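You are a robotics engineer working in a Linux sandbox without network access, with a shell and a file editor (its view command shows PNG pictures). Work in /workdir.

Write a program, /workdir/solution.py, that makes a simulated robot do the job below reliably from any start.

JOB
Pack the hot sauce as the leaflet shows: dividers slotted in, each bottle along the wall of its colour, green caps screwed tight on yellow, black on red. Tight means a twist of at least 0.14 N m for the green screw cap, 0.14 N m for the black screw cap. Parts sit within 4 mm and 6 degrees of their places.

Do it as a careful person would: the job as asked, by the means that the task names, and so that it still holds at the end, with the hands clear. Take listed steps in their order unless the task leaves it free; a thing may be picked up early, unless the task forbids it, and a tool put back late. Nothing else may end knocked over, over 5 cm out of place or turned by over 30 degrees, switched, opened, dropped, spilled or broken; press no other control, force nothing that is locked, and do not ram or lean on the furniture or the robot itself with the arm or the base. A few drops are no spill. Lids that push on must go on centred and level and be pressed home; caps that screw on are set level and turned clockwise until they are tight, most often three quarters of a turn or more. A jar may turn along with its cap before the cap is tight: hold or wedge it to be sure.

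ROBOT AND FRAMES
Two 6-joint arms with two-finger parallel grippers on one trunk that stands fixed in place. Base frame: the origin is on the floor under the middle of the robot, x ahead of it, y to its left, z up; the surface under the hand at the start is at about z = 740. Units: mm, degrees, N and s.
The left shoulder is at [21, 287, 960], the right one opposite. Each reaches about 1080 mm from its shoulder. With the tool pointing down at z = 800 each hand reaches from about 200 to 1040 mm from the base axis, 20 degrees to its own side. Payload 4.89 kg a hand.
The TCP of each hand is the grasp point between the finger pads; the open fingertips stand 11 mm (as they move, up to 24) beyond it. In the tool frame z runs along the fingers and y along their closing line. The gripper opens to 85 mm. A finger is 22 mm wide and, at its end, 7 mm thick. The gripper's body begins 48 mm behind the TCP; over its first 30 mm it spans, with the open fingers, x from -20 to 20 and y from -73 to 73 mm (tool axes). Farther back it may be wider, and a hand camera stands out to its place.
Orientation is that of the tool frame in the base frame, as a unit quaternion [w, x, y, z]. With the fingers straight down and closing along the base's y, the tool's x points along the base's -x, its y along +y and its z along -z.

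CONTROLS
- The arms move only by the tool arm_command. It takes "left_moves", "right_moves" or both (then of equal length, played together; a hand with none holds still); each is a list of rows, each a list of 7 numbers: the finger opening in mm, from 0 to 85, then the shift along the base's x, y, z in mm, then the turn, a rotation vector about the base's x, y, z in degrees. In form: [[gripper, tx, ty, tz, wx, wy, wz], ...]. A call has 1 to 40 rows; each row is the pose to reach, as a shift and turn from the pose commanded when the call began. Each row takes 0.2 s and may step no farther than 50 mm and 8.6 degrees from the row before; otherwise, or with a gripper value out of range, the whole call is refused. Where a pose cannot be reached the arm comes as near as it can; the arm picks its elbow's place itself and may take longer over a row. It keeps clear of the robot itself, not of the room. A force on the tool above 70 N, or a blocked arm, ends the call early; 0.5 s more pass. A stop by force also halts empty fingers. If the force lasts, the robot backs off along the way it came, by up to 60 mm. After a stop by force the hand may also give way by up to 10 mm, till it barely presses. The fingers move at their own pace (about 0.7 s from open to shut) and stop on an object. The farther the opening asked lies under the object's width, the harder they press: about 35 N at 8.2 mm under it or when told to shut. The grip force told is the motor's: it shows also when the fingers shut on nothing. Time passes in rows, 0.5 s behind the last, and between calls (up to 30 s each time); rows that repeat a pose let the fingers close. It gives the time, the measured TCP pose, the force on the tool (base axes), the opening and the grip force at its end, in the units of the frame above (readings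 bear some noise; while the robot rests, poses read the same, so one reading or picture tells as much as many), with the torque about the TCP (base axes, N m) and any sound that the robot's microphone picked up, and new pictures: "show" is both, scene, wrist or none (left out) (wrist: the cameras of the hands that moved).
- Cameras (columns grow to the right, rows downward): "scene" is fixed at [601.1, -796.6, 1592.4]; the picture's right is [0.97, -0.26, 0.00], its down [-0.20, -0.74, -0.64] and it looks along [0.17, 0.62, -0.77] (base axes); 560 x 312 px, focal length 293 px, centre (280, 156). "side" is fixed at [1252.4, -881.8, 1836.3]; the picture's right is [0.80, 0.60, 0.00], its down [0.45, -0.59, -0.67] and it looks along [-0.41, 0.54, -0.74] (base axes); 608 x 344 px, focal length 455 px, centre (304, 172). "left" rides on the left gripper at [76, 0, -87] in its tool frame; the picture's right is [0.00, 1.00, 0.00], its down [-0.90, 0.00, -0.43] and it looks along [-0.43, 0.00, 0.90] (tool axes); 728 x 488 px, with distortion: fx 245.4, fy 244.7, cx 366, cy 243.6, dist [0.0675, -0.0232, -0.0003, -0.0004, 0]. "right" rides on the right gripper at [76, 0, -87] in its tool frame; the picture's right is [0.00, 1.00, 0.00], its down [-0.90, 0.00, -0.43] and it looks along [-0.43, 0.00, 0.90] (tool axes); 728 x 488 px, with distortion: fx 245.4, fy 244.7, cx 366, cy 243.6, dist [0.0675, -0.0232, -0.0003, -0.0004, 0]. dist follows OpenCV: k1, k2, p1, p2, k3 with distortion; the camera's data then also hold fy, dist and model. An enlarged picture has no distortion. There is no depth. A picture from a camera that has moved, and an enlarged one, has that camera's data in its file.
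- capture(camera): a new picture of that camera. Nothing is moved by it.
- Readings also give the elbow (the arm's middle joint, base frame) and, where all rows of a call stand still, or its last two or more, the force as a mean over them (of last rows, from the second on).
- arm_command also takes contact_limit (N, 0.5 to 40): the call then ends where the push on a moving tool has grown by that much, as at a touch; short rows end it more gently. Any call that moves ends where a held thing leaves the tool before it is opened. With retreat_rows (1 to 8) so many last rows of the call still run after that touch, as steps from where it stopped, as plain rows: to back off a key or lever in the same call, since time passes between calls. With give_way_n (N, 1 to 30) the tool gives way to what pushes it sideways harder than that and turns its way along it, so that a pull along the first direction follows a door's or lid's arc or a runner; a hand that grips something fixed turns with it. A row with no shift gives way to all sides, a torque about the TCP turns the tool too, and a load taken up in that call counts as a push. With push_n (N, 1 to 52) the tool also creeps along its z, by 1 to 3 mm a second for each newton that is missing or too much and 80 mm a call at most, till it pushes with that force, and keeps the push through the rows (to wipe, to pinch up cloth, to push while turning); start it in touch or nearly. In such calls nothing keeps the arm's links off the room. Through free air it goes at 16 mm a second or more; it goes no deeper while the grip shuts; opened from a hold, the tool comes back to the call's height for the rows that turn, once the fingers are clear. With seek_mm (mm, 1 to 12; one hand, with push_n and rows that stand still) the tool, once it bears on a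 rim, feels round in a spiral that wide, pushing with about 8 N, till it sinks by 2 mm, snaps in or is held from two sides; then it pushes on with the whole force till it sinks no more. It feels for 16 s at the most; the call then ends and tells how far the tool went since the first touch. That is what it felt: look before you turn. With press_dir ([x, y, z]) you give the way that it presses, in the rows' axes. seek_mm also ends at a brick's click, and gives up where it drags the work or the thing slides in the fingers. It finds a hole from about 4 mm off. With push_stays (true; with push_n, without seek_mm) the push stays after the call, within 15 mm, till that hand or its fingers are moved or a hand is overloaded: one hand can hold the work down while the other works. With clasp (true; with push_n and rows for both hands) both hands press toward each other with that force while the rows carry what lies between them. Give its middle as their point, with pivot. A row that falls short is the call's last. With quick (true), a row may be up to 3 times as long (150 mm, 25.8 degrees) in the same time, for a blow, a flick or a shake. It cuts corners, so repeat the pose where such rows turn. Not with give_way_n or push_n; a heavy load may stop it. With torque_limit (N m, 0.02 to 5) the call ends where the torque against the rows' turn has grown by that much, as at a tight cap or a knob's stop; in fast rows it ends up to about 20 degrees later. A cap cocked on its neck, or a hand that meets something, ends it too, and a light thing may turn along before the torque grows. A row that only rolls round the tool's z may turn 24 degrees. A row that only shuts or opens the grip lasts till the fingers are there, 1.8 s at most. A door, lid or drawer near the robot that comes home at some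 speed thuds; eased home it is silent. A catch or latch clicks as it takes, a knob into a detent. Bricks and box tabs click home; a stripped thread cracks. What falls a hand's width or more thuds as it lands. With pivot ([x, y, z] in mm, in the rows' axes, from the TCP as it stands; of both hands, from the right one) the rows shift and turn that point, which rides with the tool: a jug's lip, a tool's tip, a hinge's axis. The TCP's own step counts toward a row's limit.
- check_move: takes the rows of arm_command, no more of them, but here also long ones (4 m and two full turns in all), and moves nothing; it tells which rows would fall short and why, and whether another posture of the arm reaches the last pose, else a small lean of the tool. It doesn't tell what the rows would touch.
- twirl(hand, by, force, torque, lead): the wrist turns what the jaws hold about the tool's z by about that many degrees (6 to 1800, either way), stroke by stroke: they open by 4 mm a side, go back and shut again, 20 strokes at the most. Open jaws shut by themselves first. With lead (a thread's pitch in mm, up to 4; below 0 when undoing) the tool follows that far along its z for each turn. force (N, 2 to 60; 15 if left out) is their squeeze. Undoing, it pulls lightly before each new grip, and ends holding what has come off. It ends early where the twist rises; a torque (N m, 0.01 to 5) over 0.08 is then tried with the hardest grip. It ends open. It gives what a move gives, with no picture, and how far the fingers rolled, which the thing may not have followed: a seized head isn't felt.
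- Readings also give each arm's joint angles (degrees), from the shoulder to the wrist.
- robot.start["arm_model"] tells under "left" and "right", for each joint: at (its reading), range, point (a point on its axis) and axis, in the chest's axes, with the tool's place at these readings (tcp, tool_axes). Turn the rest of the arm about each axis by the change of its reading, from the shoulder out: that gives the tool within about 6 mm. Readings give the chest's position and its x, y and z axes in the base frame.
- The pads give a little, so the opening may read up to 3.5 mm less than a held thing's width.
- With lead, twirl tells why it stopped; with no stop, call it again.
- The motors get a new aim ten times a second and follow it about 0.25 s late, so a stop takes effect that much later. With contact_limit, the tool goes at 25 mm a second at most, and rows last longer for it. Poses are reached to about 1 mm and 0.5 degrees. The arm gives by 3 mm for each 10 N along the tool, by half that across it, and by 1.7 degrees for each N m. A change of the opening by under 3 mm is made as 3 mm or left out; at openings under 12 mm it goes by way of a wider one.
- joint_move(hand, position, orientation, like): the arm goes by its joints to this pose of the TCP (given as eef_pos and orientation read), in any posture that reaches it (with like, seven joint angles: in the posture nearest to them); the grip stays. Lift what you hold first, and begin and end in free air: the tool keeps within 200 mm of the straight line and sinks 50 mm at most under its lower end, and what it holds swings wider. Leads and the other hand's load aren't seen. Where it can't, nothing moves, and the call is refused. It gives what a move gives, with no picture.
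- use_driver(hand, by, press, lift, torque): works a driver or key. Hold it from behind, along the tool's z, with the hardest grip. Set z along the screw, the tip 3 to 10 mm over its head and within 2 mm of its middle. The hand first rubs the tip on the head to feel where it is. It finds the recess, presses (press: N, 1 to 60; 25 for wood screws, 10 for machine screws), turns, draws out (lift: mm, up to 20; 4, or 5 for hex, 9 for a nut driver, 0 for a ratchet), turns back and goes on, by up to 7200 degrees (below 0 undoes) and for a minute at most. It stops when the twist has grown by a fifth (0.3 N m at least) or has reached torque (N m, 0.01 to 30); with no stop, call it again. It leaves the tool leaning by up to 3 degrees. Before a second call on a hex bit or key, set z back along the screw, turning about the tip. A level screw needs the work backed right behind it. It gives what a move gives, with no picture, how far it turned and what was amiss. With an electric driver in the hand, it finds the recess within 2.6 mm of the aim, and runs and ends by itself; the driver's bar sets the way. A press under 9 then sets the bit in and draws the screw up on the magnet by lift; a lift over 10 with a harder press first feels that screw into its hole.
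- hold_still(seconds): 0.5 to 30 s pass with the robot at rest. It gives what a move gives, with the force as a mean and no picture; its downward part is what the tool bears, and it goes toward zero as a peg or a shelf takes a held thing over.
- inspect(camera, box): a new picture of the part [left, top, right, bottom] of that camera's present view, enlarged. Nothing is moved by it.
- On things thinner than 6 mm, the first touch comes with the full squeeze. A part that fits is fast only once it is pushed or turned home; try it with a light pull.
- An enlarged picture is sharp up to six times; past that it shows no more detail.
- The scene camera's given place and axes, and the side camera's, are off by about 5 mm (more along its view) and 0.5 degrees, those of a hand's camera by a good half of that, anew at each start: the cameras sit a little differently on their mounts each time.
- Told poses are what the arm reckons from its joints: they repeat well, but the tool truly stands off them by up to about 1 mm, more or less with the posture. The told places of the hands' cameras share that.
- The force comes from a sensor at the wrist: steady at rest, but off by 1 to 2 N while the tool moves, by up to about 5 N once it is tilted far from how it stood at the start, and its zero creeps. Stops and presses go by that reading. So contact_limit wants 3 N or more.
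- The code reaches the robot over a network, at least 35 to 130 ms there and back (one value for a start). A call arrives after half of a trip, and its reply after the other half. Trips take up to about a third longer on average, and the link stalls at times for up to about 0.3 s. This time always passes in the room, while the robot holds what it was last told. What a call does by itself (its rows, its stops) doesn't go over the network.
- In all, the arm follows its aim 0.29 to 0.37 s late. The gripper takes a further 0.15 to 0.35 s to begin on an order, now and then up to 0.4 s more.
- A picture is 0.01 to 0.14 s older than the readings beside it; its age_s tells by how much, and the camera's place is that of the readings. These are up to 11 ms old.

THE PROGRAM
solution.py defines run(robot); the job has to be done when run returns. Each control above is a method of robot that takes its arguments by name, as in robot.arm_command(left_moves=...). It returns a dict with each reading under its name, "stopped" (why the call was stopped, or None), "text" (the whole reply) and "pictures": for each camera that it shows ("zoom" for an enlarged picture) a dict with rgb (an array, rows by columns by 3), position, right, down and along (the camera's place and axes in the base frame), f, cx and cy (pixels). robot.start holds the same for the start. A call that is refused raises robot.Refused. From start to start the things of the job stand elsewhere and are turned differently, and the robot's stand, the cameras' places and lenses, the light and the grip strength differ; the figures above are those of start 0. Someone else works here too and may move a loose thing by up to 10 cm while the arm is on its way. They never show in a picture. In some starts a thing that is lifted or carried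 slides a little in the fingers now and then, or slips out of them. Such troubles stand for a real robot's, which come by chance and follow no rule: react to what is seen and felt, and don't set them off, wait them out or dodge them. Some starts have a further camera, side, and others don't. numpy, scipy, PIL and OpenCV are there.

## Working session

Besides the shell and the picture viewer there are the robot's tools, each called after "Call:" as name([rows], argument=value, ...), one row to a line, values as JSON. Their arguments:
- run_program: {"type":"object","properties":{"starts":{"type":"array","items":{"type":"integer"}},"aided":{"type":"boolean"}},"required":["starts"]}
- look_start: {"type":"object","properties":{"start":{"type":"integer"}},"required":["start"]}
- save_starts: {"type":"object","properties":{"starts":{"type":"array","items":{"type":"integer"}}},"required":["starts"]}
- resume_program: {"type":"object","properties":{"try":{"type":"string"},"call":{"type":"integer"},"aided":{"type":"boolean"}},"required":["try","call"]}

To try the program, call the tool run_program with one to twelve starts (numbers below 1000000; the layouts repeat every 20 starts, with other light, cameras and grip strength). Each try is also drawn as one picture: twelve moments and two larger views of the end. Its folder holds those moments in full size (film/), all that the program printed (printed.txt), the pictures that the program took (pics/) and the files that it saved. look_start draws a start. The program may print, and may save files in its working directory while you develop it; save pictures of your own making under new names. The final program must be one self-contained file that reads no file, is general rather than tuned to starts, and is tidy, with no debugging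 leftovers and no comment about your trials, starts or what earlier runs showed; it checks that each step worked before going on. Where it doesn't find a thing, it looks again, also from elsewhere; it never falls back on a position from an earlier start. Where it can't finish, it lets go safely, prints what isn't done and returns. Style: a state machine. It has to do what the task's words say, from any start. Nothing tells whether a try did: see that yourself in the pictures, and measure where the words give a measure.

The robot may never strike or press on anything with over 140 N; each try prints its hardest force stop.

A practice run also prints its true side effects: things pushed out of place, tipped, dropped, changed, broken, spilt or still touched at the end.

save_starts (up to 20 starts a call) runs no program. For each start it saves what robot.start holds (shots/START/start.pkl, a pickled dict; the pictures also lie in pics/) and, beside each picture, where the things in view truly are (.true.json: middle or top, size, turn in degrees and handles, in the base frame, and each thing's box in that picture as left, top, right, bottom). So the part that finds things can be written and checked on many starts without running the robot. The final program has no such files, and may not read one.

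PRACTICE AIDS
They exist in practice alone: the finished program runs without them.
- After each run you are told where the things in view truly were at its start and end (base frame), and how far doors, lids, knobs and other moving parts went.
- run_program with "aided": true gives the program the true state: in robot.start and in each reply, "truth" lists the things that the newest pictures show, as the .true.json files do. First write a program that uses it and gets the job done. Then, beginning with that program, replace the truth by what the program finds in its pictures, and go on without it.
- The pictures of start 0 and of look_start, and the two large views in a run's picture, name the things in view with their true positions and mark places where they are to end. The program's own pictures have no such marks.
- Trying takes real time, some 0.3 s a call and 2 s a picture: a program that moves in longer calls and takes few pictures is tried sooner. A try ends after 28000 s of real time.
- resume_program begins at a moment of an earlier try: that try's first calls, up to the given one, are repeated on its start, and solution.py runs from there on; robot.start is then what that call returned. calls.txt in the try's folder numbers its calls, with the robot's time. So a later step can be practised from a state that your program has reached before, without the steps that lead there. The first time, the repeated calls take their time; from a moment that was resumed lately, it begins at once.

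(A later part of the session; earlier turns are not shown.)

View /workdir/v/all_scene.png

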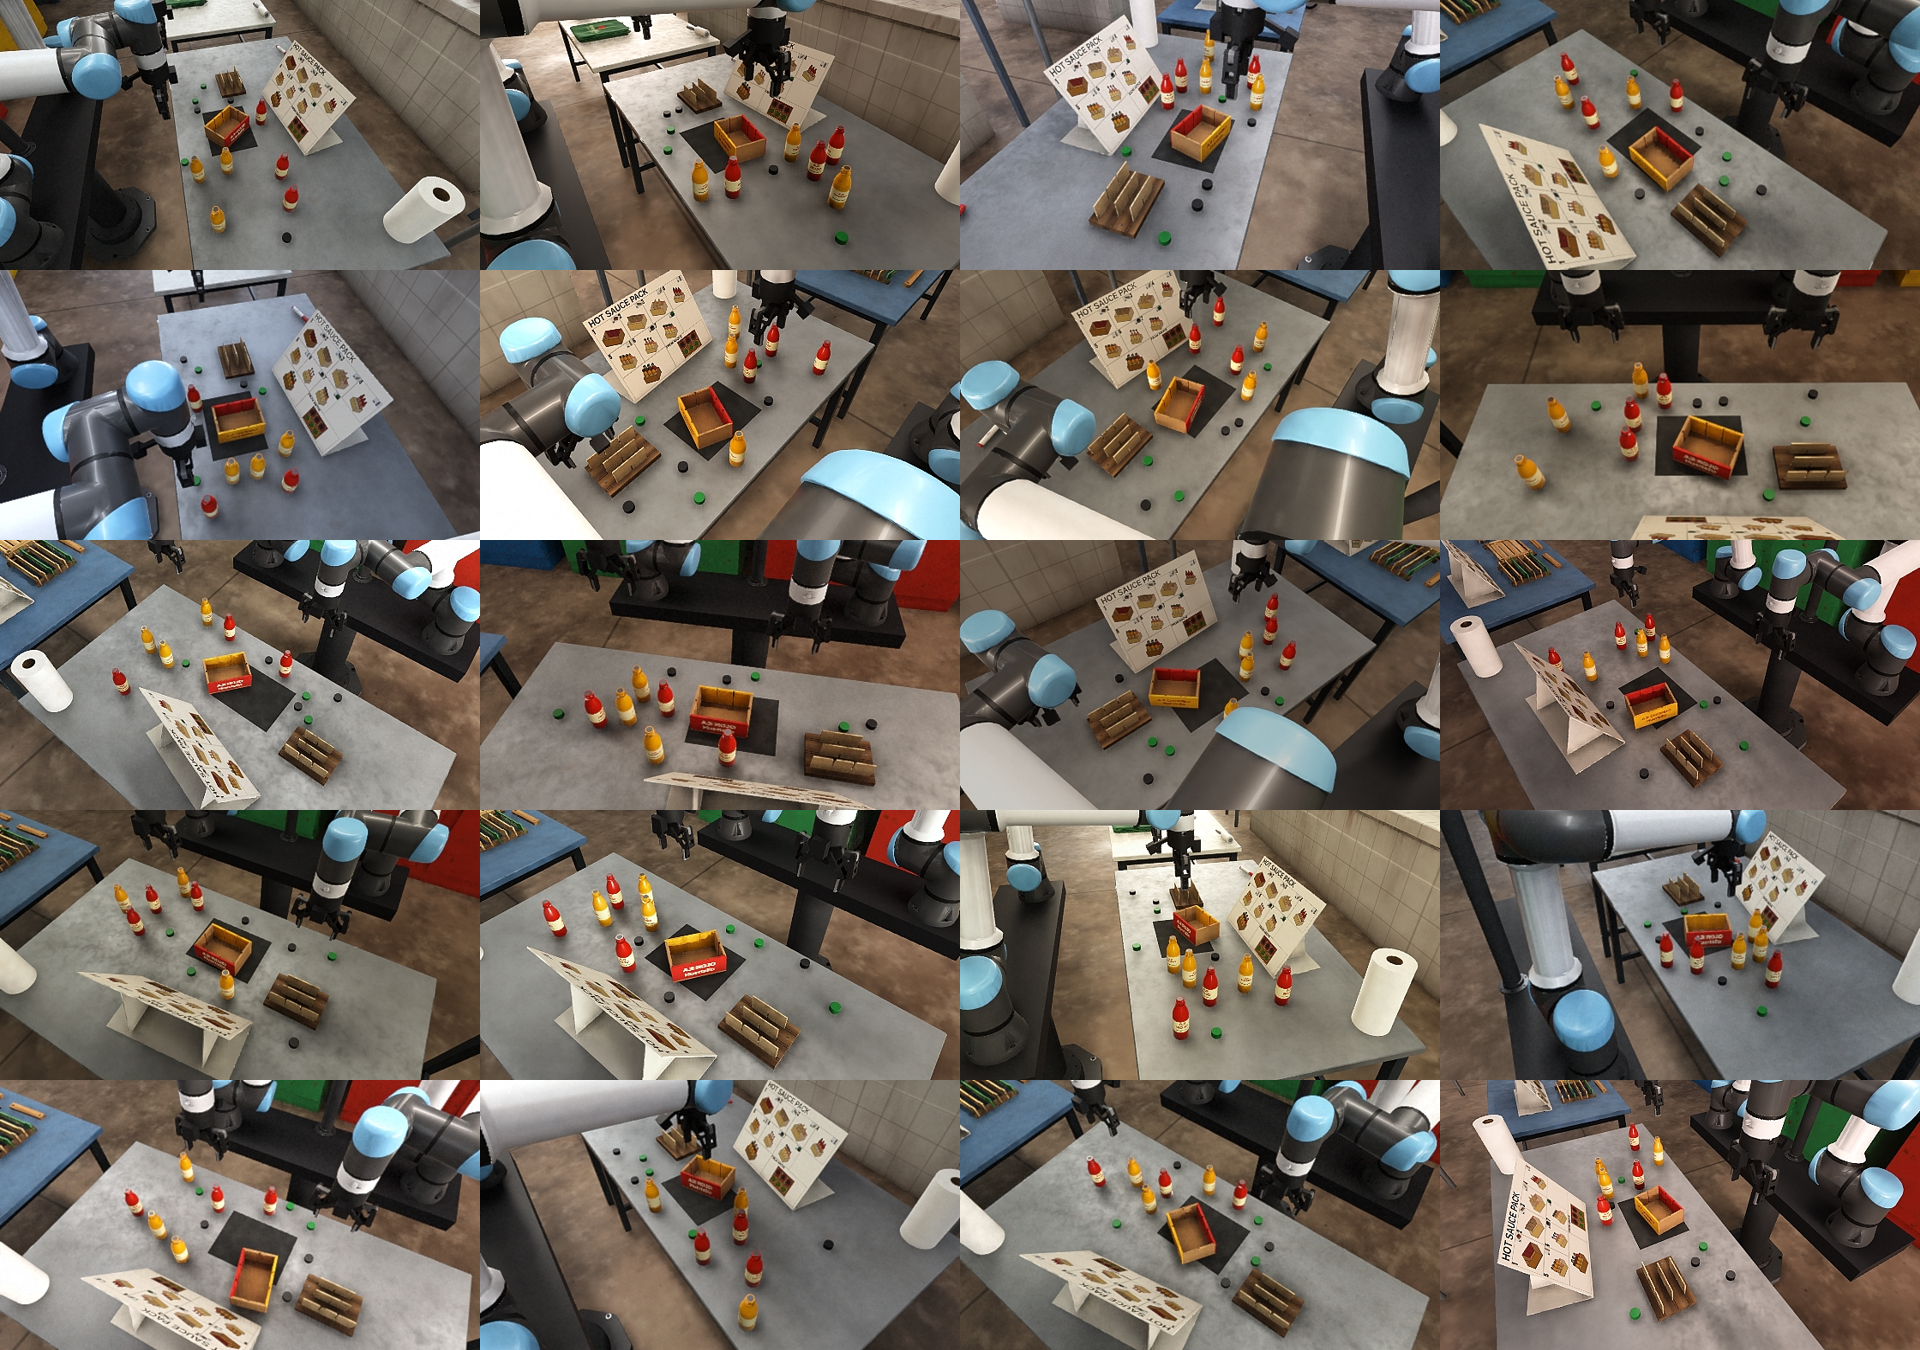

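View /workdir/v/all_right.png

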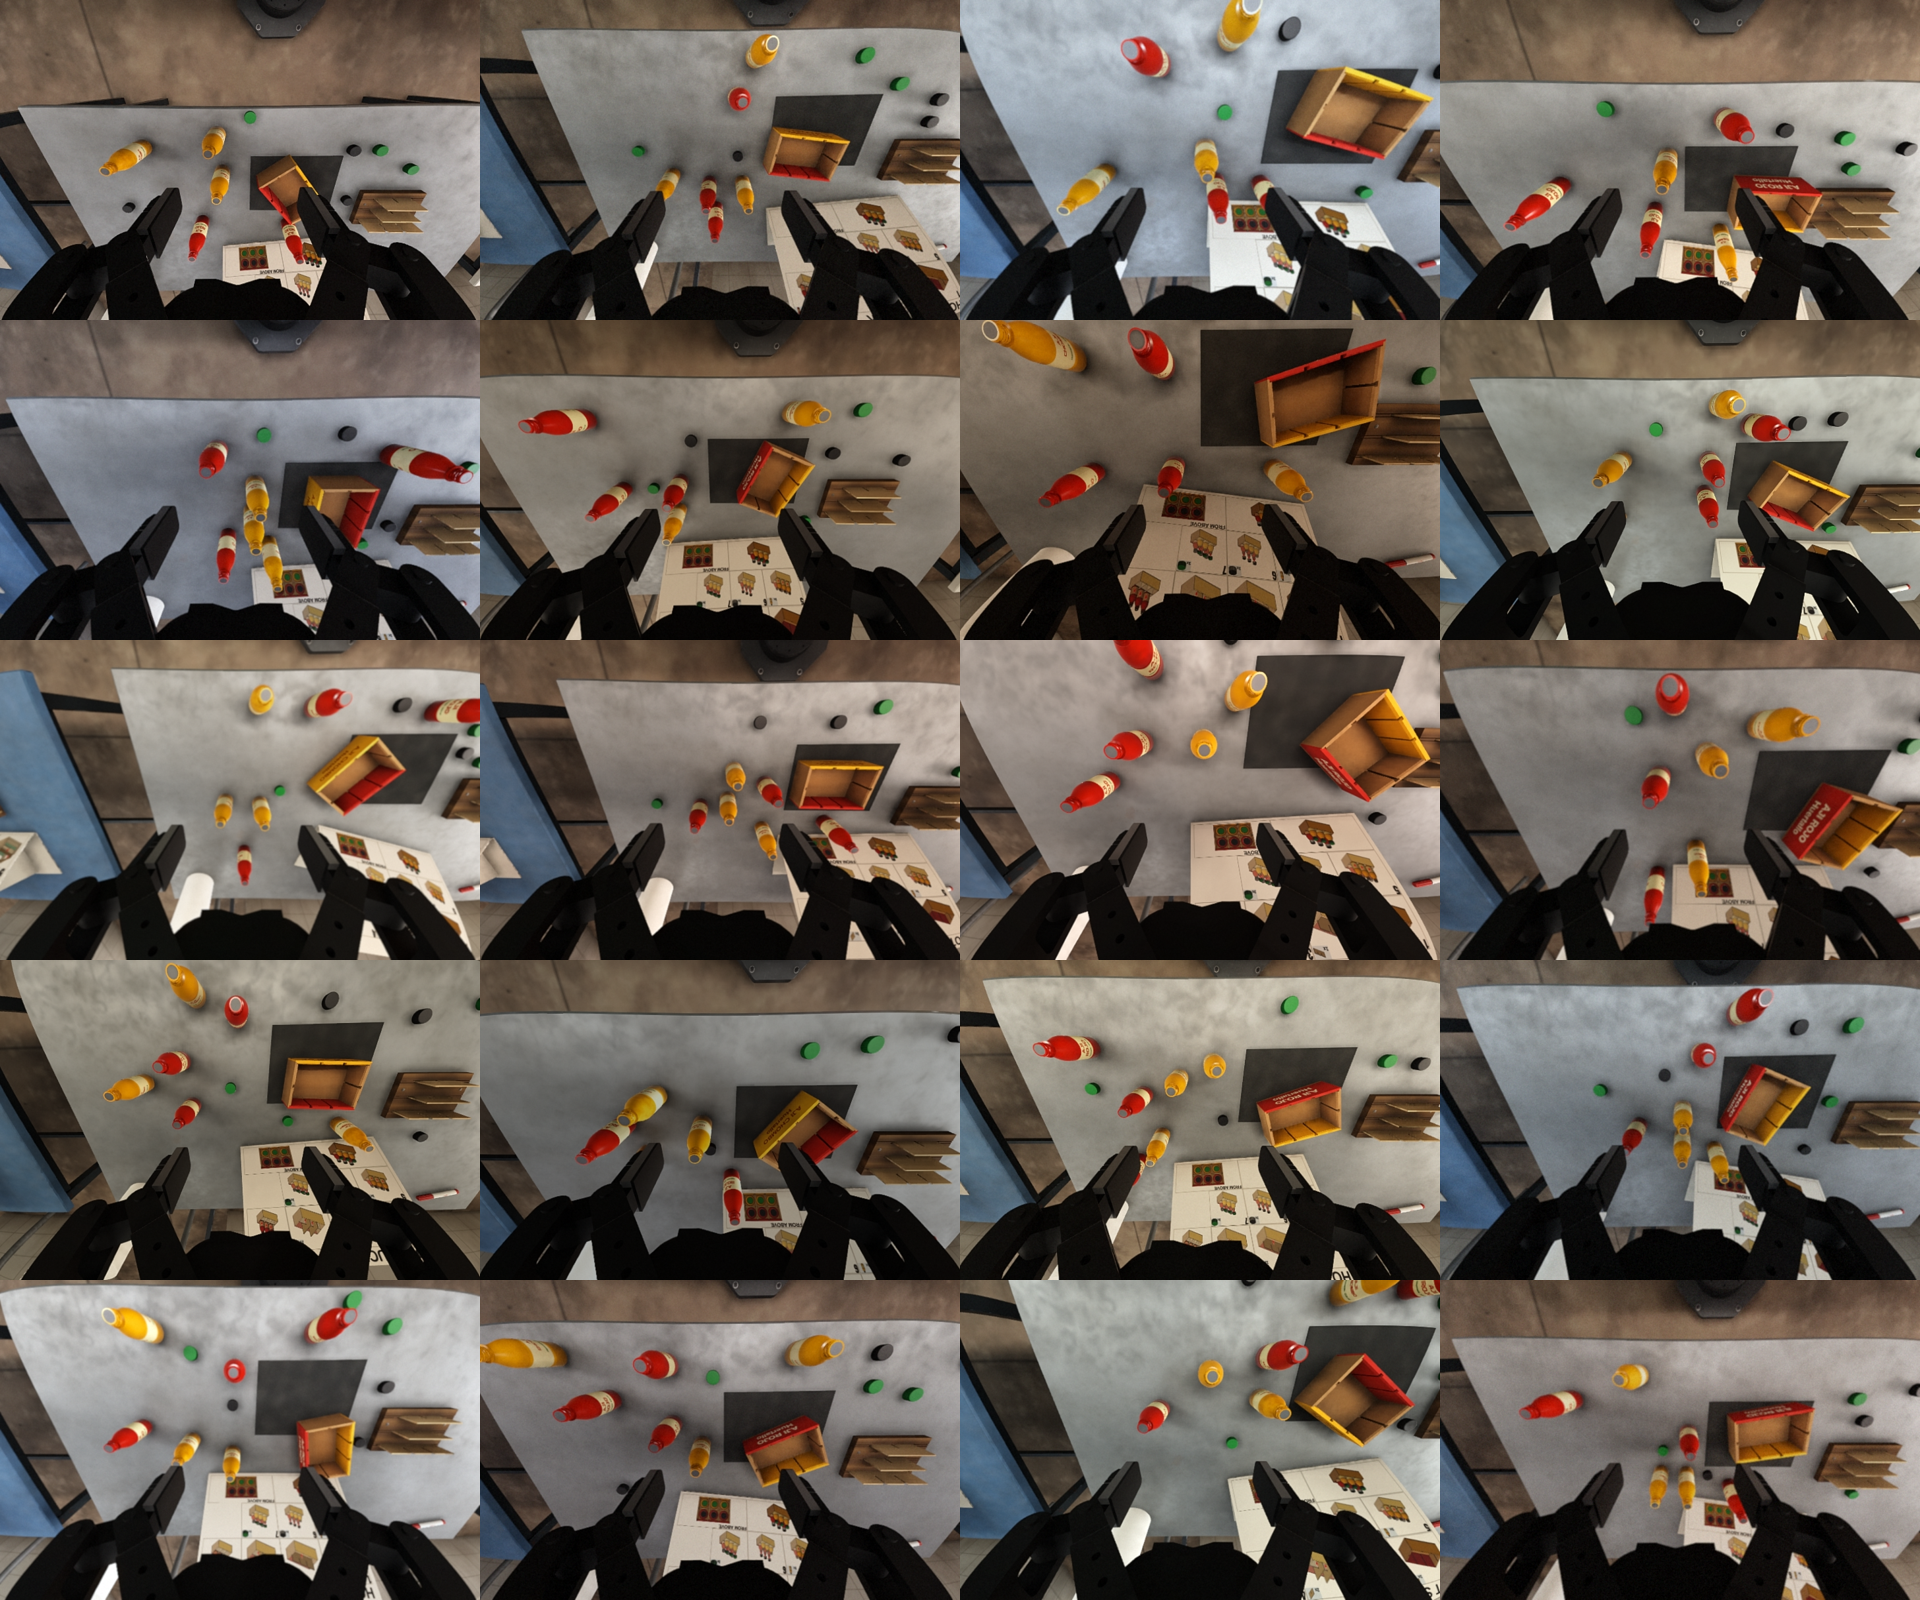

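```bash
cd /workdir; cat > lib0.py <<'E'
import numpy as np, cv2, pickle, time
from PIL import Image
from scipy.spatial.transform import Rotation as Rot
def qR(q): return Rot.from_quat([q[1],q[2],q[3],q[0]]).as_matrix()
def Rz(a): return Rot.from_euler('z',a,degrees=True).as_matrix()
def Ry(a): return Rot.from_euler('y',a,degrees=True).as_matrix()
def Rx(a): return Rot.from_euler('x',a,degrees=True).as_matrix()
DOWN=np.diag([-1.,1,-1])
class B:
    def __init__(s,robot):
        s.r=robot; s.last=robot.start; s.grip={h:min(85,robot.start[h+'_opening']) for h in('left','right')}; s.n=0
    def pose(s,h): return np.array(s.last[h+'_eef_pos'],float),qR(s.last[h+'_orientation'])
    def rows(s,h,p,R=None,g=None,step=40,astep=8):
        p0,R0=s.pose(h)
        if R is None: R=R0
        if g is None: g=s.grip[h]
        d=np.array(p,float)-p0; w=Rot.from_matrix(R@R0.T).as_rotvec(degrees=True)
        n=int(max(1,np.ceil(np.linalg.norm(d)/step),np.ceil(np.linalg.norm(w)/astep)))
        return [[g,*(d*k/n),*(w*k/n)] for k in range(1,n+1)]
    def move(s,h,p,R=None,g=None,step=40,hold=0,**kw):
        rows=s.rows(h,p,R,g,step); rows+= [rows[-1]]*hold
        if g is not None: s.grip[h]=g
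        r=s.r.arm_command(**{h+'_moves':[[float(x) for x in row] for row in rows]},**kw); s.last=r
        print(h,'->',np.round(p,1),'at',r[h+'_eef_pos'],'F',r[h+'_force'],'T',r[h+'_torque'],'op',r[h+'_opening'],r[h+'_grasp_force'],'stop',r['stopped'],'t',r['time_s'],r[h+'_joint angles'])
        return r
    def save(s,name,pic):
        Image.fromarray(pic['rgb']).save(name+'.png'); pickle.dump(pic,open(name+'.pkl','wb'))
    def cap(s,c,name):
        r=s.r.capture(camera=c); s.save(name,r['pictures'][c]); return r
    def zoom(s,c,box,name):
        r=s.r.inspect(camera=c,box=[int(b) for b in box]); s.save(name,r['pictures']['zoom']); print(name,{k:(v if k!='rgb' else v.shape) for k,v in r['pictures']['zoom'].items()}); return r
E
cat lib0.py > solution.py; cat >> solution.py <<'E'
def run(robot):
    b=B(robot)
    print(robot.start.get('truth'))
    r=b.zoom('scene',[110,0,290,140],'leaf_scene'); print(r['text'])
    b.move('left',[450,450,1100],DOWN)
    r=b.move('right',[560,-60,1000],DOWN@Rot.from_euler('y',10,degrees=True).as_matrix()); print(r['text'])
    r=b.move('right',[640,-40,1000],Ry(-35)@DOWN)
    b.cap('right','leaf_r')
    b.zoom('right',[180,60,560,320],'leaf_rz')
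    b.move('right',[594,19,960],Ry(25)@DOWN)
    b.cap('right','cart_r')
    b.move('right',[620,19,900],DOWN)
    b.cap('right','cart_r2')
    b.zoom('right',[200,60,540,290],'cart_r2z')
    b.move('right',[560,-250,1050],DOWN)
    b.move('left',[520,250,900],DOWN)
    b.cap('left','div_l')
    b.move('left',[540,250,870],Ry(-25)@DOWN)
    b.cap('left','div_l2')
    b.zoom('left',[200,60,540,290],'div_l2z')
E
```

```text
(no output)
```

Call:
run_program(starts=[6], aided=true)

```text
start 6: the program ran to its end; ended at 17 s after 17 calls; force stops 0; side effects: none; picture: runs/002_start6/film.png
truly, at the start (base frame, mm): sauce carton middle [594.0, 19.0, 777.0], turned 106.0 degrees; long divider middle [707.0, 250.0, 776.0], turned -90.0 degrees; short divider middle [665.0, 250.0, 776.0], turned -90.0 degrees; short divider middle [623.0, 250.0, 776.0], turned -90.0 degrees; yellow sauce bottle middle [436.0, -175.0, 810.0], turned -45.0 degrees; yellow sauce bottle middle [525.0, -406.0, 810.0], turned 22.0 degrees; yellow sauce bottle middle [737.0, -7.0, 810.0], turned -106.0 degrees; red sauce bottle middle [746.0, -432.0, 810.0], turned -36.0 degrees; red sauce bottle middle [729.0, -241.0, 810.0], turned 32.0 degrees; red sauce bottle middle [535.0, -249.0, 810.0], turned 85.0 degrees; green screw cap middle [403.0, 262.0, 748.0], turned 74.0 degrees; green screw cap middle [443.0, -340.0, 748.0], turned -49.0 degrees; green screw cap middle [554.0, 236.0, 748.0], turned -141.0 degrees; black screw cap middle [417.0, -5.0, 748.0], turned -127.0 degrees; black screw cap middle [397.0, -60.0, 748.0], turned -96.0 degrees; black screw cap middle [466.0, 343.0, 748.0], turned -4.0 degrees
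truly, at the end (base frame, mm): sauce carton middle [594.0, 19.0, 777.0], turned 106.0 degrees; long divider middle [707.0, 250.0, 776.0], turned -90.0 degrees; short divider middle [665.0, 250.0, 776.0], turned -90.0 degrees; short divider middle [623.0, 250.0, 776.0], turned -90.0 degrees; yellow sauce bottle middle [436.0, -175.0, 810.0], turned -45.0 degrees; yellow sauce bottle middle [525.0, -406.0, 810.0], turned 22.0 degrees; yellow sauce bottle middle [737.0, -7.0, 810.0], turned -106.0 degrees; red sauce bottle middle [746.0, -432.0, 810.0], turned -36.0 degrees; red sauce bottle middle [729.0, -241.0, 810.0], turned 32.0 degrees; red sauce bottle middle [535.0, -249.0, 810.0], turned 85.0 degrees; green screw cap middle [403.0, 262.0, 748.0], turned 74.0 degrees; green screw cap middle [443.0, -340.0, 748.0], turned -49.0 degrees; green screw cap middle [554.0, 236.0, 748.0], turned -141.0 degrees; black screw cap middle [417.0, -5.0, 748.0], turned -127.0 degrees; black screw cap middle [397.0, -60.0, 748.0], turned -96.0 degrees; black screw cap middle [466.0, 343.0, 748.0], turned -4.0 degrees
9.7]
left_orientation: [0.0, 0.0, 1.0, 0.0]
left_force: [0.1, 0.4, -0.6]
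left_torque: [-0.06, -0.01, 0.01]
left_opening: 85.0
left_grasp_force: 0.0
left_joint angles: [-24.5, -17.0, 0.0, 110.6, 93.6, 89.9, -24.5]
left_elbow: [-50.1, 362.0, 1367.1]
right_eef_pos: [559.6, -59.7, 999.9]
right_orientation: [-0.085, 0.001, 0.996, -0.002]
right_force: [0.6, -0.8, 0.1]
right_torque: [0.11, 0.06, -0.02]
right_opening: 85.0
right_grasp_force: 0.1
right_joint angles: [21.8, 21.9, 0.0, 82.9, 95.6, 86.5, 21.6]
right_elbow: [205.1, -355.1, 1353.8]
right joints allow a turn about the tool's z of: [150.0, -190.0]
chest position: [0.1, 0.1, 959.8]
chest axes: [[1.0, 0.0, -0.0002], [0.0, 1.0, 0.0001], [0.0002, -0.0001, 1.0]]
right -> [ 640  -40 1000] at [640.2, -40.8, 1000.3] F [-1.0, 1.9, -0.6] T [-0.24, -0.17, -0.14] op 85.0 0.1 stop None t 5.4 [27.3, 20.8, 0.0, 101.5, 153.8, 105.1, 23.0]
leaf_rz {'position': array([ 527.8,  -41.2, 1028.3]), 'right': array([3.e-04, 1.e+00, 4.e-04]), 'down': array([ 4.990e-01, -5.000e-04,  8.666e-01]), 'along': array([ 8.666e-01, -1.000e-04, -4.990e-01]), 'f': 467.1, 'cx': 356.5, 'cy': 340.2, 'age_s': 0.093, 'rgb': (485, 728, 3)}
right -> [594  19 960] at [593.7, 19.8, 960.2] F [0.5, -1.9, 0.3] T [0.24, 0.06, -0.13] op 85.0 0.0 stop None t 8.4 [24.6, 41.3, 0.0, 57.7, 76.4, 79.7, 22.9]
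right -> [620  19 900] at [619.4, 18.6, 899.8] F [0.1, 0.1, 0.1] T [-0.03, -0.01, 0.01] op 85.0 0.1 stop None t 10.2 [27.2, 34.9, 0.0, 80.3, 115.2, 89.8, 26.9]
cart_r2z {'position': array([542.9,  17.5, 986.8]), 'right': array([-0.0028,  1.    ,  0.0041]), 'down': array([9.019e-01, 8.000e-04, 4.320e-01]), 'along': array([ 0.432 ,  0.0049, -0.9019]), 'f': 528.9, 'cx': 355.6, 'cy': 385.2, 'age_s': 0.065, 'rgb': (485, 728, 3)}
right -> [ 560 -250 1050] at [560.9, -249.9, 1049.8] F [0.2, 0.1, -0.1] T [-0.03, 0.02, 0.0] op 85.0 0.0 stop None t 13.1 [4.2, 4.1, 0.0, 99.5, 103.7, 90.2, 4.0]
left -> [520 250 900] at [520.3, 250.0, 900.0] F [0.1, 0.3, 0.6] T [-0.06, 0.03, 0.0] op 85.0 0.0 stop None t 15.3 [4.5, 8.3, 0.0, 119.2, 127.4, 90.1, 4.4]
left -> [540 250 870] at [539.9, 249.8, 870.6] F [-0.9, 1.2, -0.1] T [-0.17, -0.1, -0.01] op 85.0 0.1 stop None t 17.1 [5.4, 11.9, 0.0, 135.2, 172.2, 92.3, 4.9]
div_l2z {'position': array([434.1, 249.8, 915.6]), 'right': array([5.0e-04, 1.0e+00, 1.4e-03]), 'down': array([ 0.6323, -0.0014,  0.7747]), 'along': array([ 7.747e-01,  4.000e-04, -6.323e-01]), 'f': 528.9, 'cx': 355.6, 'cy': 385.2, 'age_s': 0.07, 'rgb': (485, 728, 3)}
```

```bash
cd /workdir; ls -R runs/002_start6; cat runs/002_start6/calls.txt; head -c 5000 runs/002_start6/printed.txt
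```

```text
runs/002_start6:
calls.txt
cart_r.pkl
cart_r.png
cart_r2.pkl
cart_r2.png
cart_r2z.pkl
cart_r2z.png
div_l.pkl
div_l.png
div_l2.pkl
div_l2.png
div_l2z.pkl
div_l2z.png
film
film.png
leaf_r.pkl
leaf_r.png
leaf_rz.pkl
leaf_rz.png
leaf_scene.pkl
leaf_scene.png
pics
printed.txt
solution.py

runs/002_start6/film:
00_0s.png
01_0s.png
02_5s.png
03_5s.png
04_5s.png
05_11s.png
06_11s.png
07_17s.png
08_17s.png
09_17s.png
10_17s.png
11_17s.png

runs/002_start6/pics:
000_left.json
000_left.png
000_right.json
000_right.png
000_scene.json
000_scene.png
000_side.json
000_side.png
001_zoom.json
001_zoom.png
006_right.json
006_right.png
007_zoom.json
007_zoom.png
009_right.json
009_right.png
011_right.json
011_right.png
012_zoom.json
012_zoom.png
016_left.json
016_left.png
019_left.json
019_left.png
020_zoom.json
020_zoom.png
1 0.1 s inspect
2 1.9 s arm_command
3 3.5 s arm_command
4 5.4 s arm_command
5 5.6 s capture
6 5.9 s inspect
7 8.4 s arm_command
8 8.4 s capture
9 10.2 s arm_command
10 10.2 s capture
11 10.5 s inspect
12 13.1 s arm_command
13 15.3 s arm_command
14 15.4 s capture
15 17.1 s arm_command
16 17.2 s capture
17 17.4 s inspect
[{'name': 'sauce carton', 'centre': [594.0, 19.0, 777.0], 'size': [166.0, 115.0, 68.0], 'yaw': 106.0, 'tilt': 0, 'foot_top_z': [743.0, 811.0]}, {'name': 'long divider', 'centre': [707.0, 250.0, 776.0], 'size': [158.0, 3.0, 64.0], 'yaw': -90.0, 'tilt': 0, 'foot_top_z': [744.0, 808.0]}, {'name': 'short divider', 'centre': [665.0, 250.0, 776.0], 'size': [107.0, 3.0, 64.0], 'yaw': -90.0, 'tilt': 0, 'foot_top_z': [744.0, 808.0]}, {'name': 'short divider', 'centre': [623.0, 250.0, 776.0], 'size': [107.0, 3.0, 64.0], 'yaw': -90.0, 'tilt': 0, 'foot_top_z': [744.0, 808.0]}, {'name': 'yellow sauce bottle', 'centre': [436.0, -175.0, 810.0], 'size': [45.0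, 45.0, 140.0], 'yaw': -45.0, 'tilt': 0, 'foot_top_z': [740.0, 880.0]}, {'name': 'yellow sauce bottle', 'centre': [525.0, -406.0, 810.0], 'size': [45.0, 45.0, 140.0], 'yaw': 22.0, 'tilt': 0, 'foot_top_z': [740.0, 880.0]}, {'name': 'yellow sauce bottle', 'centre': [737.0, -7.0, 810.0], 'size': [45.0, 45.0, 140.0], 'yaw': -106.0, 'tilt': 0, 'foot_top_z': [740.0, 880.0]}, {'name': 'red sauce bottle', 'centre': [746.0, -432.0, 810.0], 'size': [45.0, 45.0, 140.0], 'yaw': -36.0, 'tilt': 0, 'foot_top_z': [740.0, 880.0]}, {'name': 'red sauce bottle', 'centre': [729.0, -241.0, 810.0], 'size': [45.0, 45.0, 140.0], 'yaw': 32.0, 'tilt': 0, 'foot_top_z': [740.0, 880.0]}, {'name': 'red sauce bottle', 'centre': [535.0, -249.0, 810.0], 'size': [45.0, 45.0, 140.0], 'yaw': 85.0, 'tilt': 0, 'foot_top_z': [740.0, 880.0]}, {'name': 'green screw cap', 'centre': [403.0, 262.0, 748.0], 'size': [30.0, 30.0, 17.0], 'yaw': 74.0, 'tilt': 0, 'foot_top_z': [740.0, 757.0]}, {'name': 'green screw cap', 'centre': [443.0, -340.0, 748.0], 'size': [30.0, 30.0, 17.0], 'yaw': -49.0, 'tilt': 0, 'foot_top_z': [740.0, 757.0]}, {'name': 'green screw cap', 'centre': [554.0, 236.0, 748.0], 'size': [30.0, 30.0, 17.0], 'yaw': -141.0, 'tilt': 0, 'foot_top_z': [740.0, 757.0]}, {'name': 'black screw cap', 'centre': [417.0, -5.0, 748.0], 'size': [30.0, 30.0, 17.0], 'yaw': -127.0, 'tilt': 0, 'foot_top_z': [740.0, 757.0]}, {'name': 'black screw cap', 'centre': [397.0, -60.0, 748.0], 'size': [30.0, 30.0, 17.0], 'yaw': -96.0, 'tilt': 0, 'foot_top_z': [740.0, 757.0]}, {'name': 'black screw cap', 'centre': [466.0, 343.0, 748.0], 'size': [30.0, 30.0, 17.0], 'yaw': -4.0, 'tilt': 0, 'foot_top_z': [740.0, 757.0]}]
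leaf_scene {'position': array([ 199.6,  429.1, 1638.9]), 'right': array([-0.7997, -0.6005,  0.    ]), 'down': array([-0.5012,  0.6675, -0.5507]), 'along': array([ 0.3307, -0.4404, -0.8347]), 'f': 766.1, 'cx': 458.3, 'cy': 347.7, 'age_s': 0.07, 'rgb': (312, 560, 3)}
2.23 times; it has an f, cx and cy of its own
left -> [ 450  450 1100] at [449.6, 449.9, 1099.7] F [0.0, 0.4, -0.4] T [-0.05, -0.01, 0.01] op 85.0 0.0 stop None t 1.9 [-24.6, -17.2, 0.0, 110.7, 93.8, 89.8, -24.6]
right -> [ 560  -60 1000] at [559.6, -59.7, 999.9] F [0.6, -0.8, 0.1] T [0.11, 0.06, -0.02] op 85.0 0.1 stop None t 3.5 [21.8, 21.9, 0.0, 82.9, 95.6, 86.5, 21.6]
time_s: 3.5
left_eef_pos: [450.0, 449.9, 1099.7]
left_orientation: [0.0, 0.0, 1.0, 0.0]
left_force: [0.1, 0.4, -0.6]
left_torque: [-0.06, -0.01, 0.01]
left_opening: 85.0
left_grasp_force: 0.0
left_joint angles: [-24.5, -17.0, 0.0, 110.6, 93.6, 89.9, -24.5]
left_elbow: [-50.1, 362.0, 1367.1]
right_eef_pos: [559.6, -59.7, 999.9]
right_orientation: [-0.085, 0.001, 0.996, -0.002]
right_force: [0.6, -0.8, 0.1]
right_torque: [0.11, 0.06, -0.02]
right_opening: 85.0
right_grasp_force: 0.1
right_joint angles: [21.8, 21.9, 0.0, 82.9, 95.6, 86.5, 21.6]
right_elbow: [205.1, -355.1, 1353.8]
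right joints allow a turn about the tool's z of: [150.0, -190.0]
chest position: [0.1, 0.1, 959.8]
chest axes: [[1.0, 0.0, -0.0002], [0.0, 1.0, 0.0001], [0.0002, -0.0001, 1.0]]
right -> [ 640  -40 1000] at [640.2, -40.8, 1000.3] F [-1.0, 1.9, -0.6] T [-0.24, -0.17, -0.14] op 85.0 0.1 stop None t 5.4 [27.3, 20.8, 0.0, 101.5, 153.8, 105.1, 23.0]
leaf_rz {'position': array([ 527.8,  -41.2, 1028.3]), 'right': array([3.e-04, 1.e+00, 4.e-04]), 'down': array([ 4.990e-01, -5.000e-04,  8.666e-01]), 'along': array([ 8.666e-01, -1.000e-04, -4.990e-01]), 'f': 467.1, 'cx': 356.5, 'cy': 340.2, 'age_s': 0.093, 'rgb': (485, 728, 3)}
right -> [594  19 960] at [593.7, 19.8, 960.2] F [0.5, -1.9, 0.3] T [0.24, 0.06, -0.13] op 85.0 0.0 stop None t 8.4 [24.6, 41.3, 0.0, 57.7, 76.4, 79.7, 22.9]
right -> [620  19 900] at [619.4, 18.6, 899.8] F [0.1, 0.1, 0.1] T [-0.03, -0.01, 0.01] op 85.0 0.1 stop None t 10.2 [27.2, 34.9, 0.0, 80.3, 115.2, 89.8, 26.9]
cart_r2z {'position': array([542.9,  17.5, 986.8]), 'right': array([-0.0028,  1.    ,  0.0041]), 'down': array([9.019e-01, 8.000e-04, 4.320e-01]), 'along': array([ 0.432 ,  0.0049, -0.9019]), 'f': 528.9, 'cx': 355.6, 'cy': 385.2, 'age_s': 0.065, 'rgb': (485, 728, 3)}
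right -> [ 560 -250 1050] at [560.9, -249.9, 1049.8] F [0.2, 0.1, -0.1] T [-0.03, 0.02, 0.0] op 85.0 0.0 stop None t 13.1 [4.2, 4.1, 0.0, 99.5, 103.7, 90.2, 4.0]
left -> [520 250 900] at [520.3, 250.0, 900.0] F [0.1, 0.3, 0.6] T
```

View /workdir/runs/002_start6/leaf_r.png

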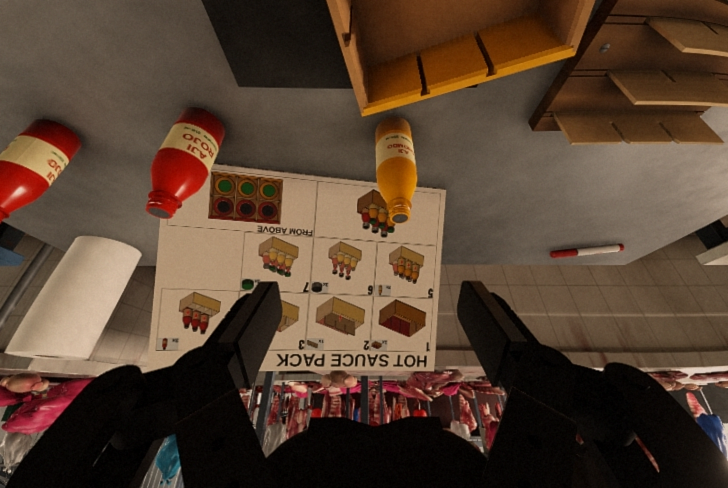

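View /workdir/runs/002_start6/leaf_rz.png

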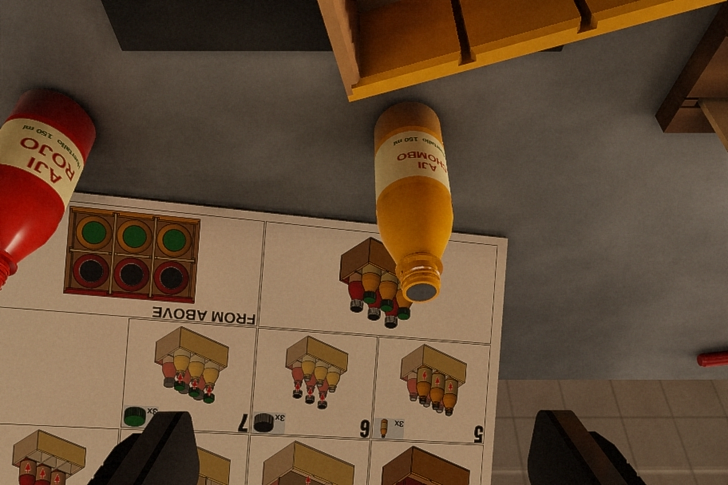

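View /workdir/runs/002_start6/leaf_scene.png

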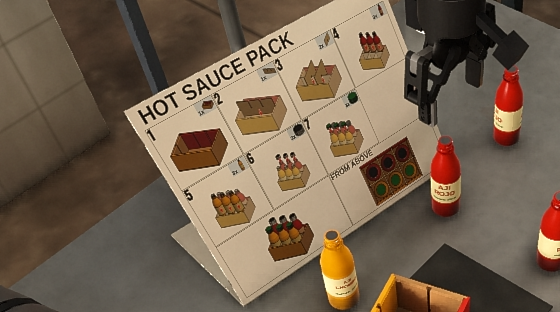

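View /workdir/runs/002_start6/cart_r2z.png

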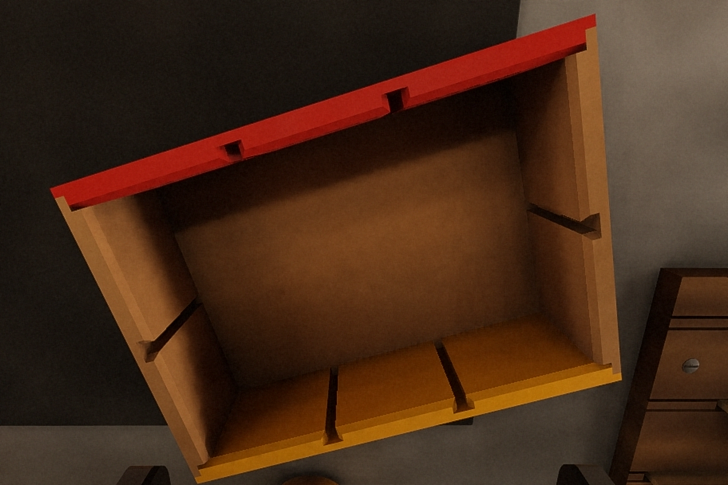

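View /workdir/runs/002_start6/div_l2z.png

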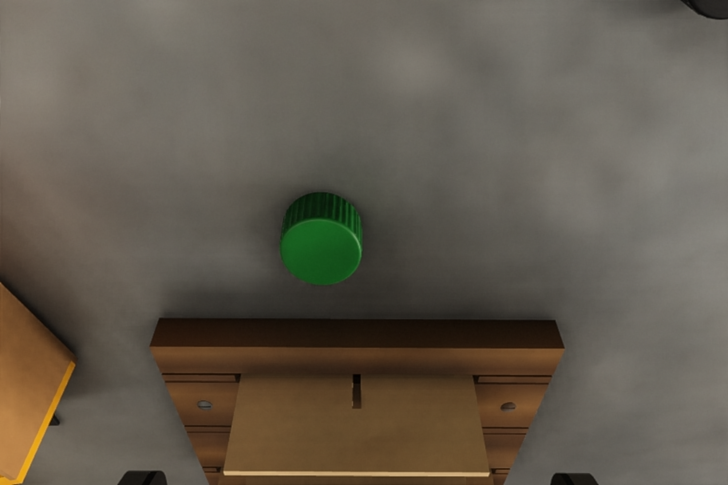

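```bash
cd /workdir; cat lib0.py > solution.py; cat >> solution.py <<'E'
def run(robot):
    b=B(robot)
    b.move('left',[450,450,1100],DOWN)
    b.move('right',[640,-90,1130],Ry(-20)@DOWN)
    r=b.move('right',[760,-90,1130],Ry(-25)@DOWN)
    b.cap('right','leaf_r')
    for i,(x,y) in enumerate([(150,60),(360,60),(150,180),(360,180)]):
        b.zoom('right',[x,y,x+220,y+147],f'leaf_rz{i}')
    b.move('right',[600,-249,1050],DOWN)
    b.move('right',[460,-249,1050],Ry(-45)@DOWN)
    b.move('right',[470,-249,900],Ry(-60)@DOWN)
    b.cap('right','bot_r')
    b.move('right',[470,-249,1000],Ry(-45)@DOWN)
    b.move('left',[560,250,1000],DOWN)
    b.move('left',[640,250,890],DOWN)
    b.cap('left','div_l')
    b.zoom('left',[220,120,520,320],'div_lz')
    b.move('left',[720,250,890],DOWN)
    b.cap('left','div_l2')
    b.zoom('left',[220,60,520,260],'div_l2z')
    b.move('left',[720,250,890],Rz(-90)@DOWN)
    b.move('left',[665,280,890],Rz(-90)@DOWN)
    b.cap('left','div_l3')
    b.zoom('left',[220,60,520,260],'div_l3z')
    b.move('left',[680,250,890],Rz(-170)@DOWN)
    b.cap('left','div_l4')
    b.zoom('left',[220,60,520,260],'div_l4z')
E
```

```text
(no output)
```

Call:
run_program(starts=[6])

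```text
start 6: the program ran to its end; ended at 28 s after 27 calls; force stops 0; side effects: none; picture: runs/003_start6/film.png
truly, at the start (base frame, mm): sauce carton middle [594.0, 19.0, 777.0], turned 106.0 degrees; long divider middle [707.0, 250.0, 776.0], turned -90.0 degrees; short divider middle [665.0, 250.0, 776.0], turned -90.0 degrees; short divider middle [623.0, 250.0, 776.0], turned -90.0 degrees; yellow sauce bottle middle [436.0, -175.0, 810.0], turned -45.0 degrees; yellow sauce bottle middle [525.0, -406.0, 810.0], turned 22.0 degrees; yellow sauce bottle middle [737.0, -7.0, 810.0], turned -106.0 degrees; red sauce bottle middle [746.0, -432.0, 810.0], turned -36.0 degrees; red sauce bottle middle [729.0, -241.0, 810.0], turned 32.0 degrees; red sauce bottle middle [535.0, -249.0, 810.0], turned 85.0 degrees; green screw cap middle [403.0, 262.0, 748.0], turned 74.0 degrees; green screw cap middle [443.0, -340.0, 748.0], turned -49.0 degrees; green screw cap middle [554.0, 236.0, 748.0], turned -141.0 degrees; black screw cap middle [417.0, -5.0, 748.0], turned -127.0 degrees; black screw cap middle [397.0, -60.0, 748.0], turned -96.0 degrees; black screw cap middle [466.0, 343.0, 748.0], turned -4.0 degrees
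truly, at the end (base frame, mm): sauce carton middle [594.0, 19.0, 777.0], turned 106.0 degrees; long divider middle [707.0, 250.0, 776.0], turned -90.0 degrees; short divider middle [665.0, 250.0, 776.0], turned -90.0 degrees; short divider middle [623.0, 250.0, 776.0], turned -90.0 degrees; yellow sauce bottle middle [436.0, -175.0, 810.0], turned -45.0 degrees; yellow sauce bottle middle [525.0, -406.0, 810.0], turned 22.0 degrees; yellow sauce bottle middle [737.0, -7.0, 810.0], turned -106.0 degrees; red sauce bottle middle [746.0, -432.0, 810.0], turned -36.0 degrees; red sauce bottle middle [729.0, -241.0, 810.0], turned 32.0 degrees; red sauce bottle middle [535.0, -249.0, 810.0], turned 85.0 degrees; green screw cap middle [403.0, 262.0, 748.0], turned 74.0 degrees; green screw cap middle [443.0, -340.0, 748.0], turned -49.0 degrees; green screw cap middle [554.0, 236.0, 748.0], turned -141.0 degrees; black screw cap middle [417.0, -5.0, 748.0], turned -127.0 degrees; black screw cap middle [397.0, -60.0, 748.0], turned -96.0 degrees; black screw cap middle [466.0, 343.0, 748.0], turned -4.0 degrees
> [ 460 -249 1050] at [460.3, -249.5, 1050.2] F [-0.7, 2.4, -1.2] T [-0.24, -0.2, -0.24] op 85.0 0.1 stop None t 9.8 [8.4, -21.2, 0.0, 142.6, 165.9, 95.7, 5.9]
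right -> [ 470 -249  900] at [470.5, -248.8, 900.0] F [-1.0, 2.5, -1.5] T [-0.18, -0.24, -0.3] op 85.0 0.0 stop None t 11.4 [9.9, 30.8, 0.0, 155.2, 245.5, 98.6, 5.2]
right -> [ 470 -249 1000] at [469.6, -249.1, 999.7] F [-0.4, 1.9, -1.2] T [-0.19, -0.17, -0.18] op 85.0 0.1 stop None t 13.8 [8.6, -12.0, 0.0, 146.7, 179.6, 96.2, 6.1]
left -> [ 560  250 1000] at [560.4, 249.2, 999.7] F [0.2, 0.8, 0.0] T [-0.11, 0.04, 0.02] op 85.0 0.1 stop None t 16.0 [4.2, 6.2, 0.0, 104.8, 110.9, 90.1, 4.2]
left -> [640 250 890] at [639.7, 250.0, 889.7] F [-0.4, 0.4, 0.4] T [-0.07, -0.05, 0.04] op 85.0 0.1 stop None t 17.5 [3.6, 22.9, 0.0, 101.1, 123.7, 90.2, 3.6]
div_lz {'position': array([563.8, 249.8, 976.3]), 'right': array([0.0014, 1.    , 0.0055]), 'down': array([ 0.9036, -0.0036,  0.4283]), 'along': array([ 0.4283,  0.0044, -0.9036]), 'f': 600.8, 'cx': 354.4, 'cy': 298.7, 'age_s': 0.074, 'rgb': (485, 728, 3)}
left -> [720 250 890] at [720.6, 250.6, 890.3] F [0.4, 0.4, -0.1] T [-0.06, 0.03, 0.02] op 85.0 0.0 stop None t 19.3 [3.0, 31.9, 0.0, 86.9, 118.8, 89.8, 3.0]
div_l2z {'position': array([644.1, 250.7, 975.9]), 'right': array([ 0.0013,  1.    , -0.0019]), 'down': array([ 9.014e-01, -4.000e-04,  4.330e-01]), 'along': array([ 0.433 , -0.0022, -0.9014]), 'f': 608.1, 'cx': 354.3, 'cy': 443.7, 'age_s': 0.079, 'rgb': (485, 728, 3)}
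left -> [720 250 890] at [719.8, 250.1, 890.4] F [0.1, 0.3, -0.2] T [-0.02, 0.0, 0.02] op 85.0 0.1 stop None t 22.9 [3.0, 31.9, 0.0, 86.8, 118.5, 89.7, -87.2]
left -> [665 280 890] at [664.7, 279.8, 889.9] F [0.1, -0.2, 0.2] T [0.03, 0.02, 0.01] op 85.0 0.0 stop None t 24.0 [0.6, 24.6, 0.0, 98.7, 123.6, 90.0, -89.4]
div_l3z {'position': array([664.5, 355.7, 976. ]), 'right': array([ 1.    , -0.0013,  0.0044]), 'down': array([-0.0031, -0.9033,  0.4289]), 'along': array([ 0.0035, -0.4289, -0.9033]), 'f': 608.1, 'cx': 354.3, 'cy': 443.7, 'age_s': 0.071, 'rgb': (485, 728, 3)}
left -> [680 250 890] at [680.0, 250.4, 889.7] F [-0.5, 0.2, 0.2] T [-0.03, -0.08, 0.0] op 85.0 0.1 stop None t 27.4 [3.3, 27.3, 0.0, 94.4, 121.8, 90.1, -166.7]
div_l4z {'position': array([755.2, 263.5, 975.7]), 'right': array([ 0.173 , -0.9849, -0.0014]), 'down': array([-0.8898, -0.1568,  0.4285]), 'along': array([-0.4222, -0.0729, -0.9035]), 'f': 608.1, 'cx': 354.3, 'cy': 443.7, 'age_s': 0.069, 'rgb': (485, 728, 3)}
```

```bash
cd /workdir; cat > mont.py <<'E'
import sys
from PIL import Image
def mont(files,out,cols=2,rot=0,scale=1.0):
    ims=[Image.open(f).convert('RGB').rotate(rot,expand=True) for f in files]
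    ims=[i.resize((int(i.width*scale),int(i.height*scale)),Image.LANCZOS) for i in ims]
    w=max(i.width for i in ims);h=max(i.height for i in ims)
    W=Image.new('RGB',(cols*w,((len(ims)+cols-1)//cols)*h))
    for k,i in enumerate(ims): W.paste(i,((k%cols)*w,(k//cols)*h))
    W.save(out)
if __name__=='__main__':
    mont(sys.argv[5:],sys.argv[1],int(sys.argv[2]),int(sys.argv[3]),float(sys.argv[4]))
E
R=runs/003_start6; python3 mont.py v/a.png 2 180 1 $R/leaf_rz3.png $R/leaf_rz2.png $R/leaf_rz1.png $R/leaf_rz0.png;  python3 mont.py v/b.png 2 0 1 $R/div_lz.png $R/div_l2z.png $R/div_l3z.png $R/div_l4z.png
```

```text
(no output)
```

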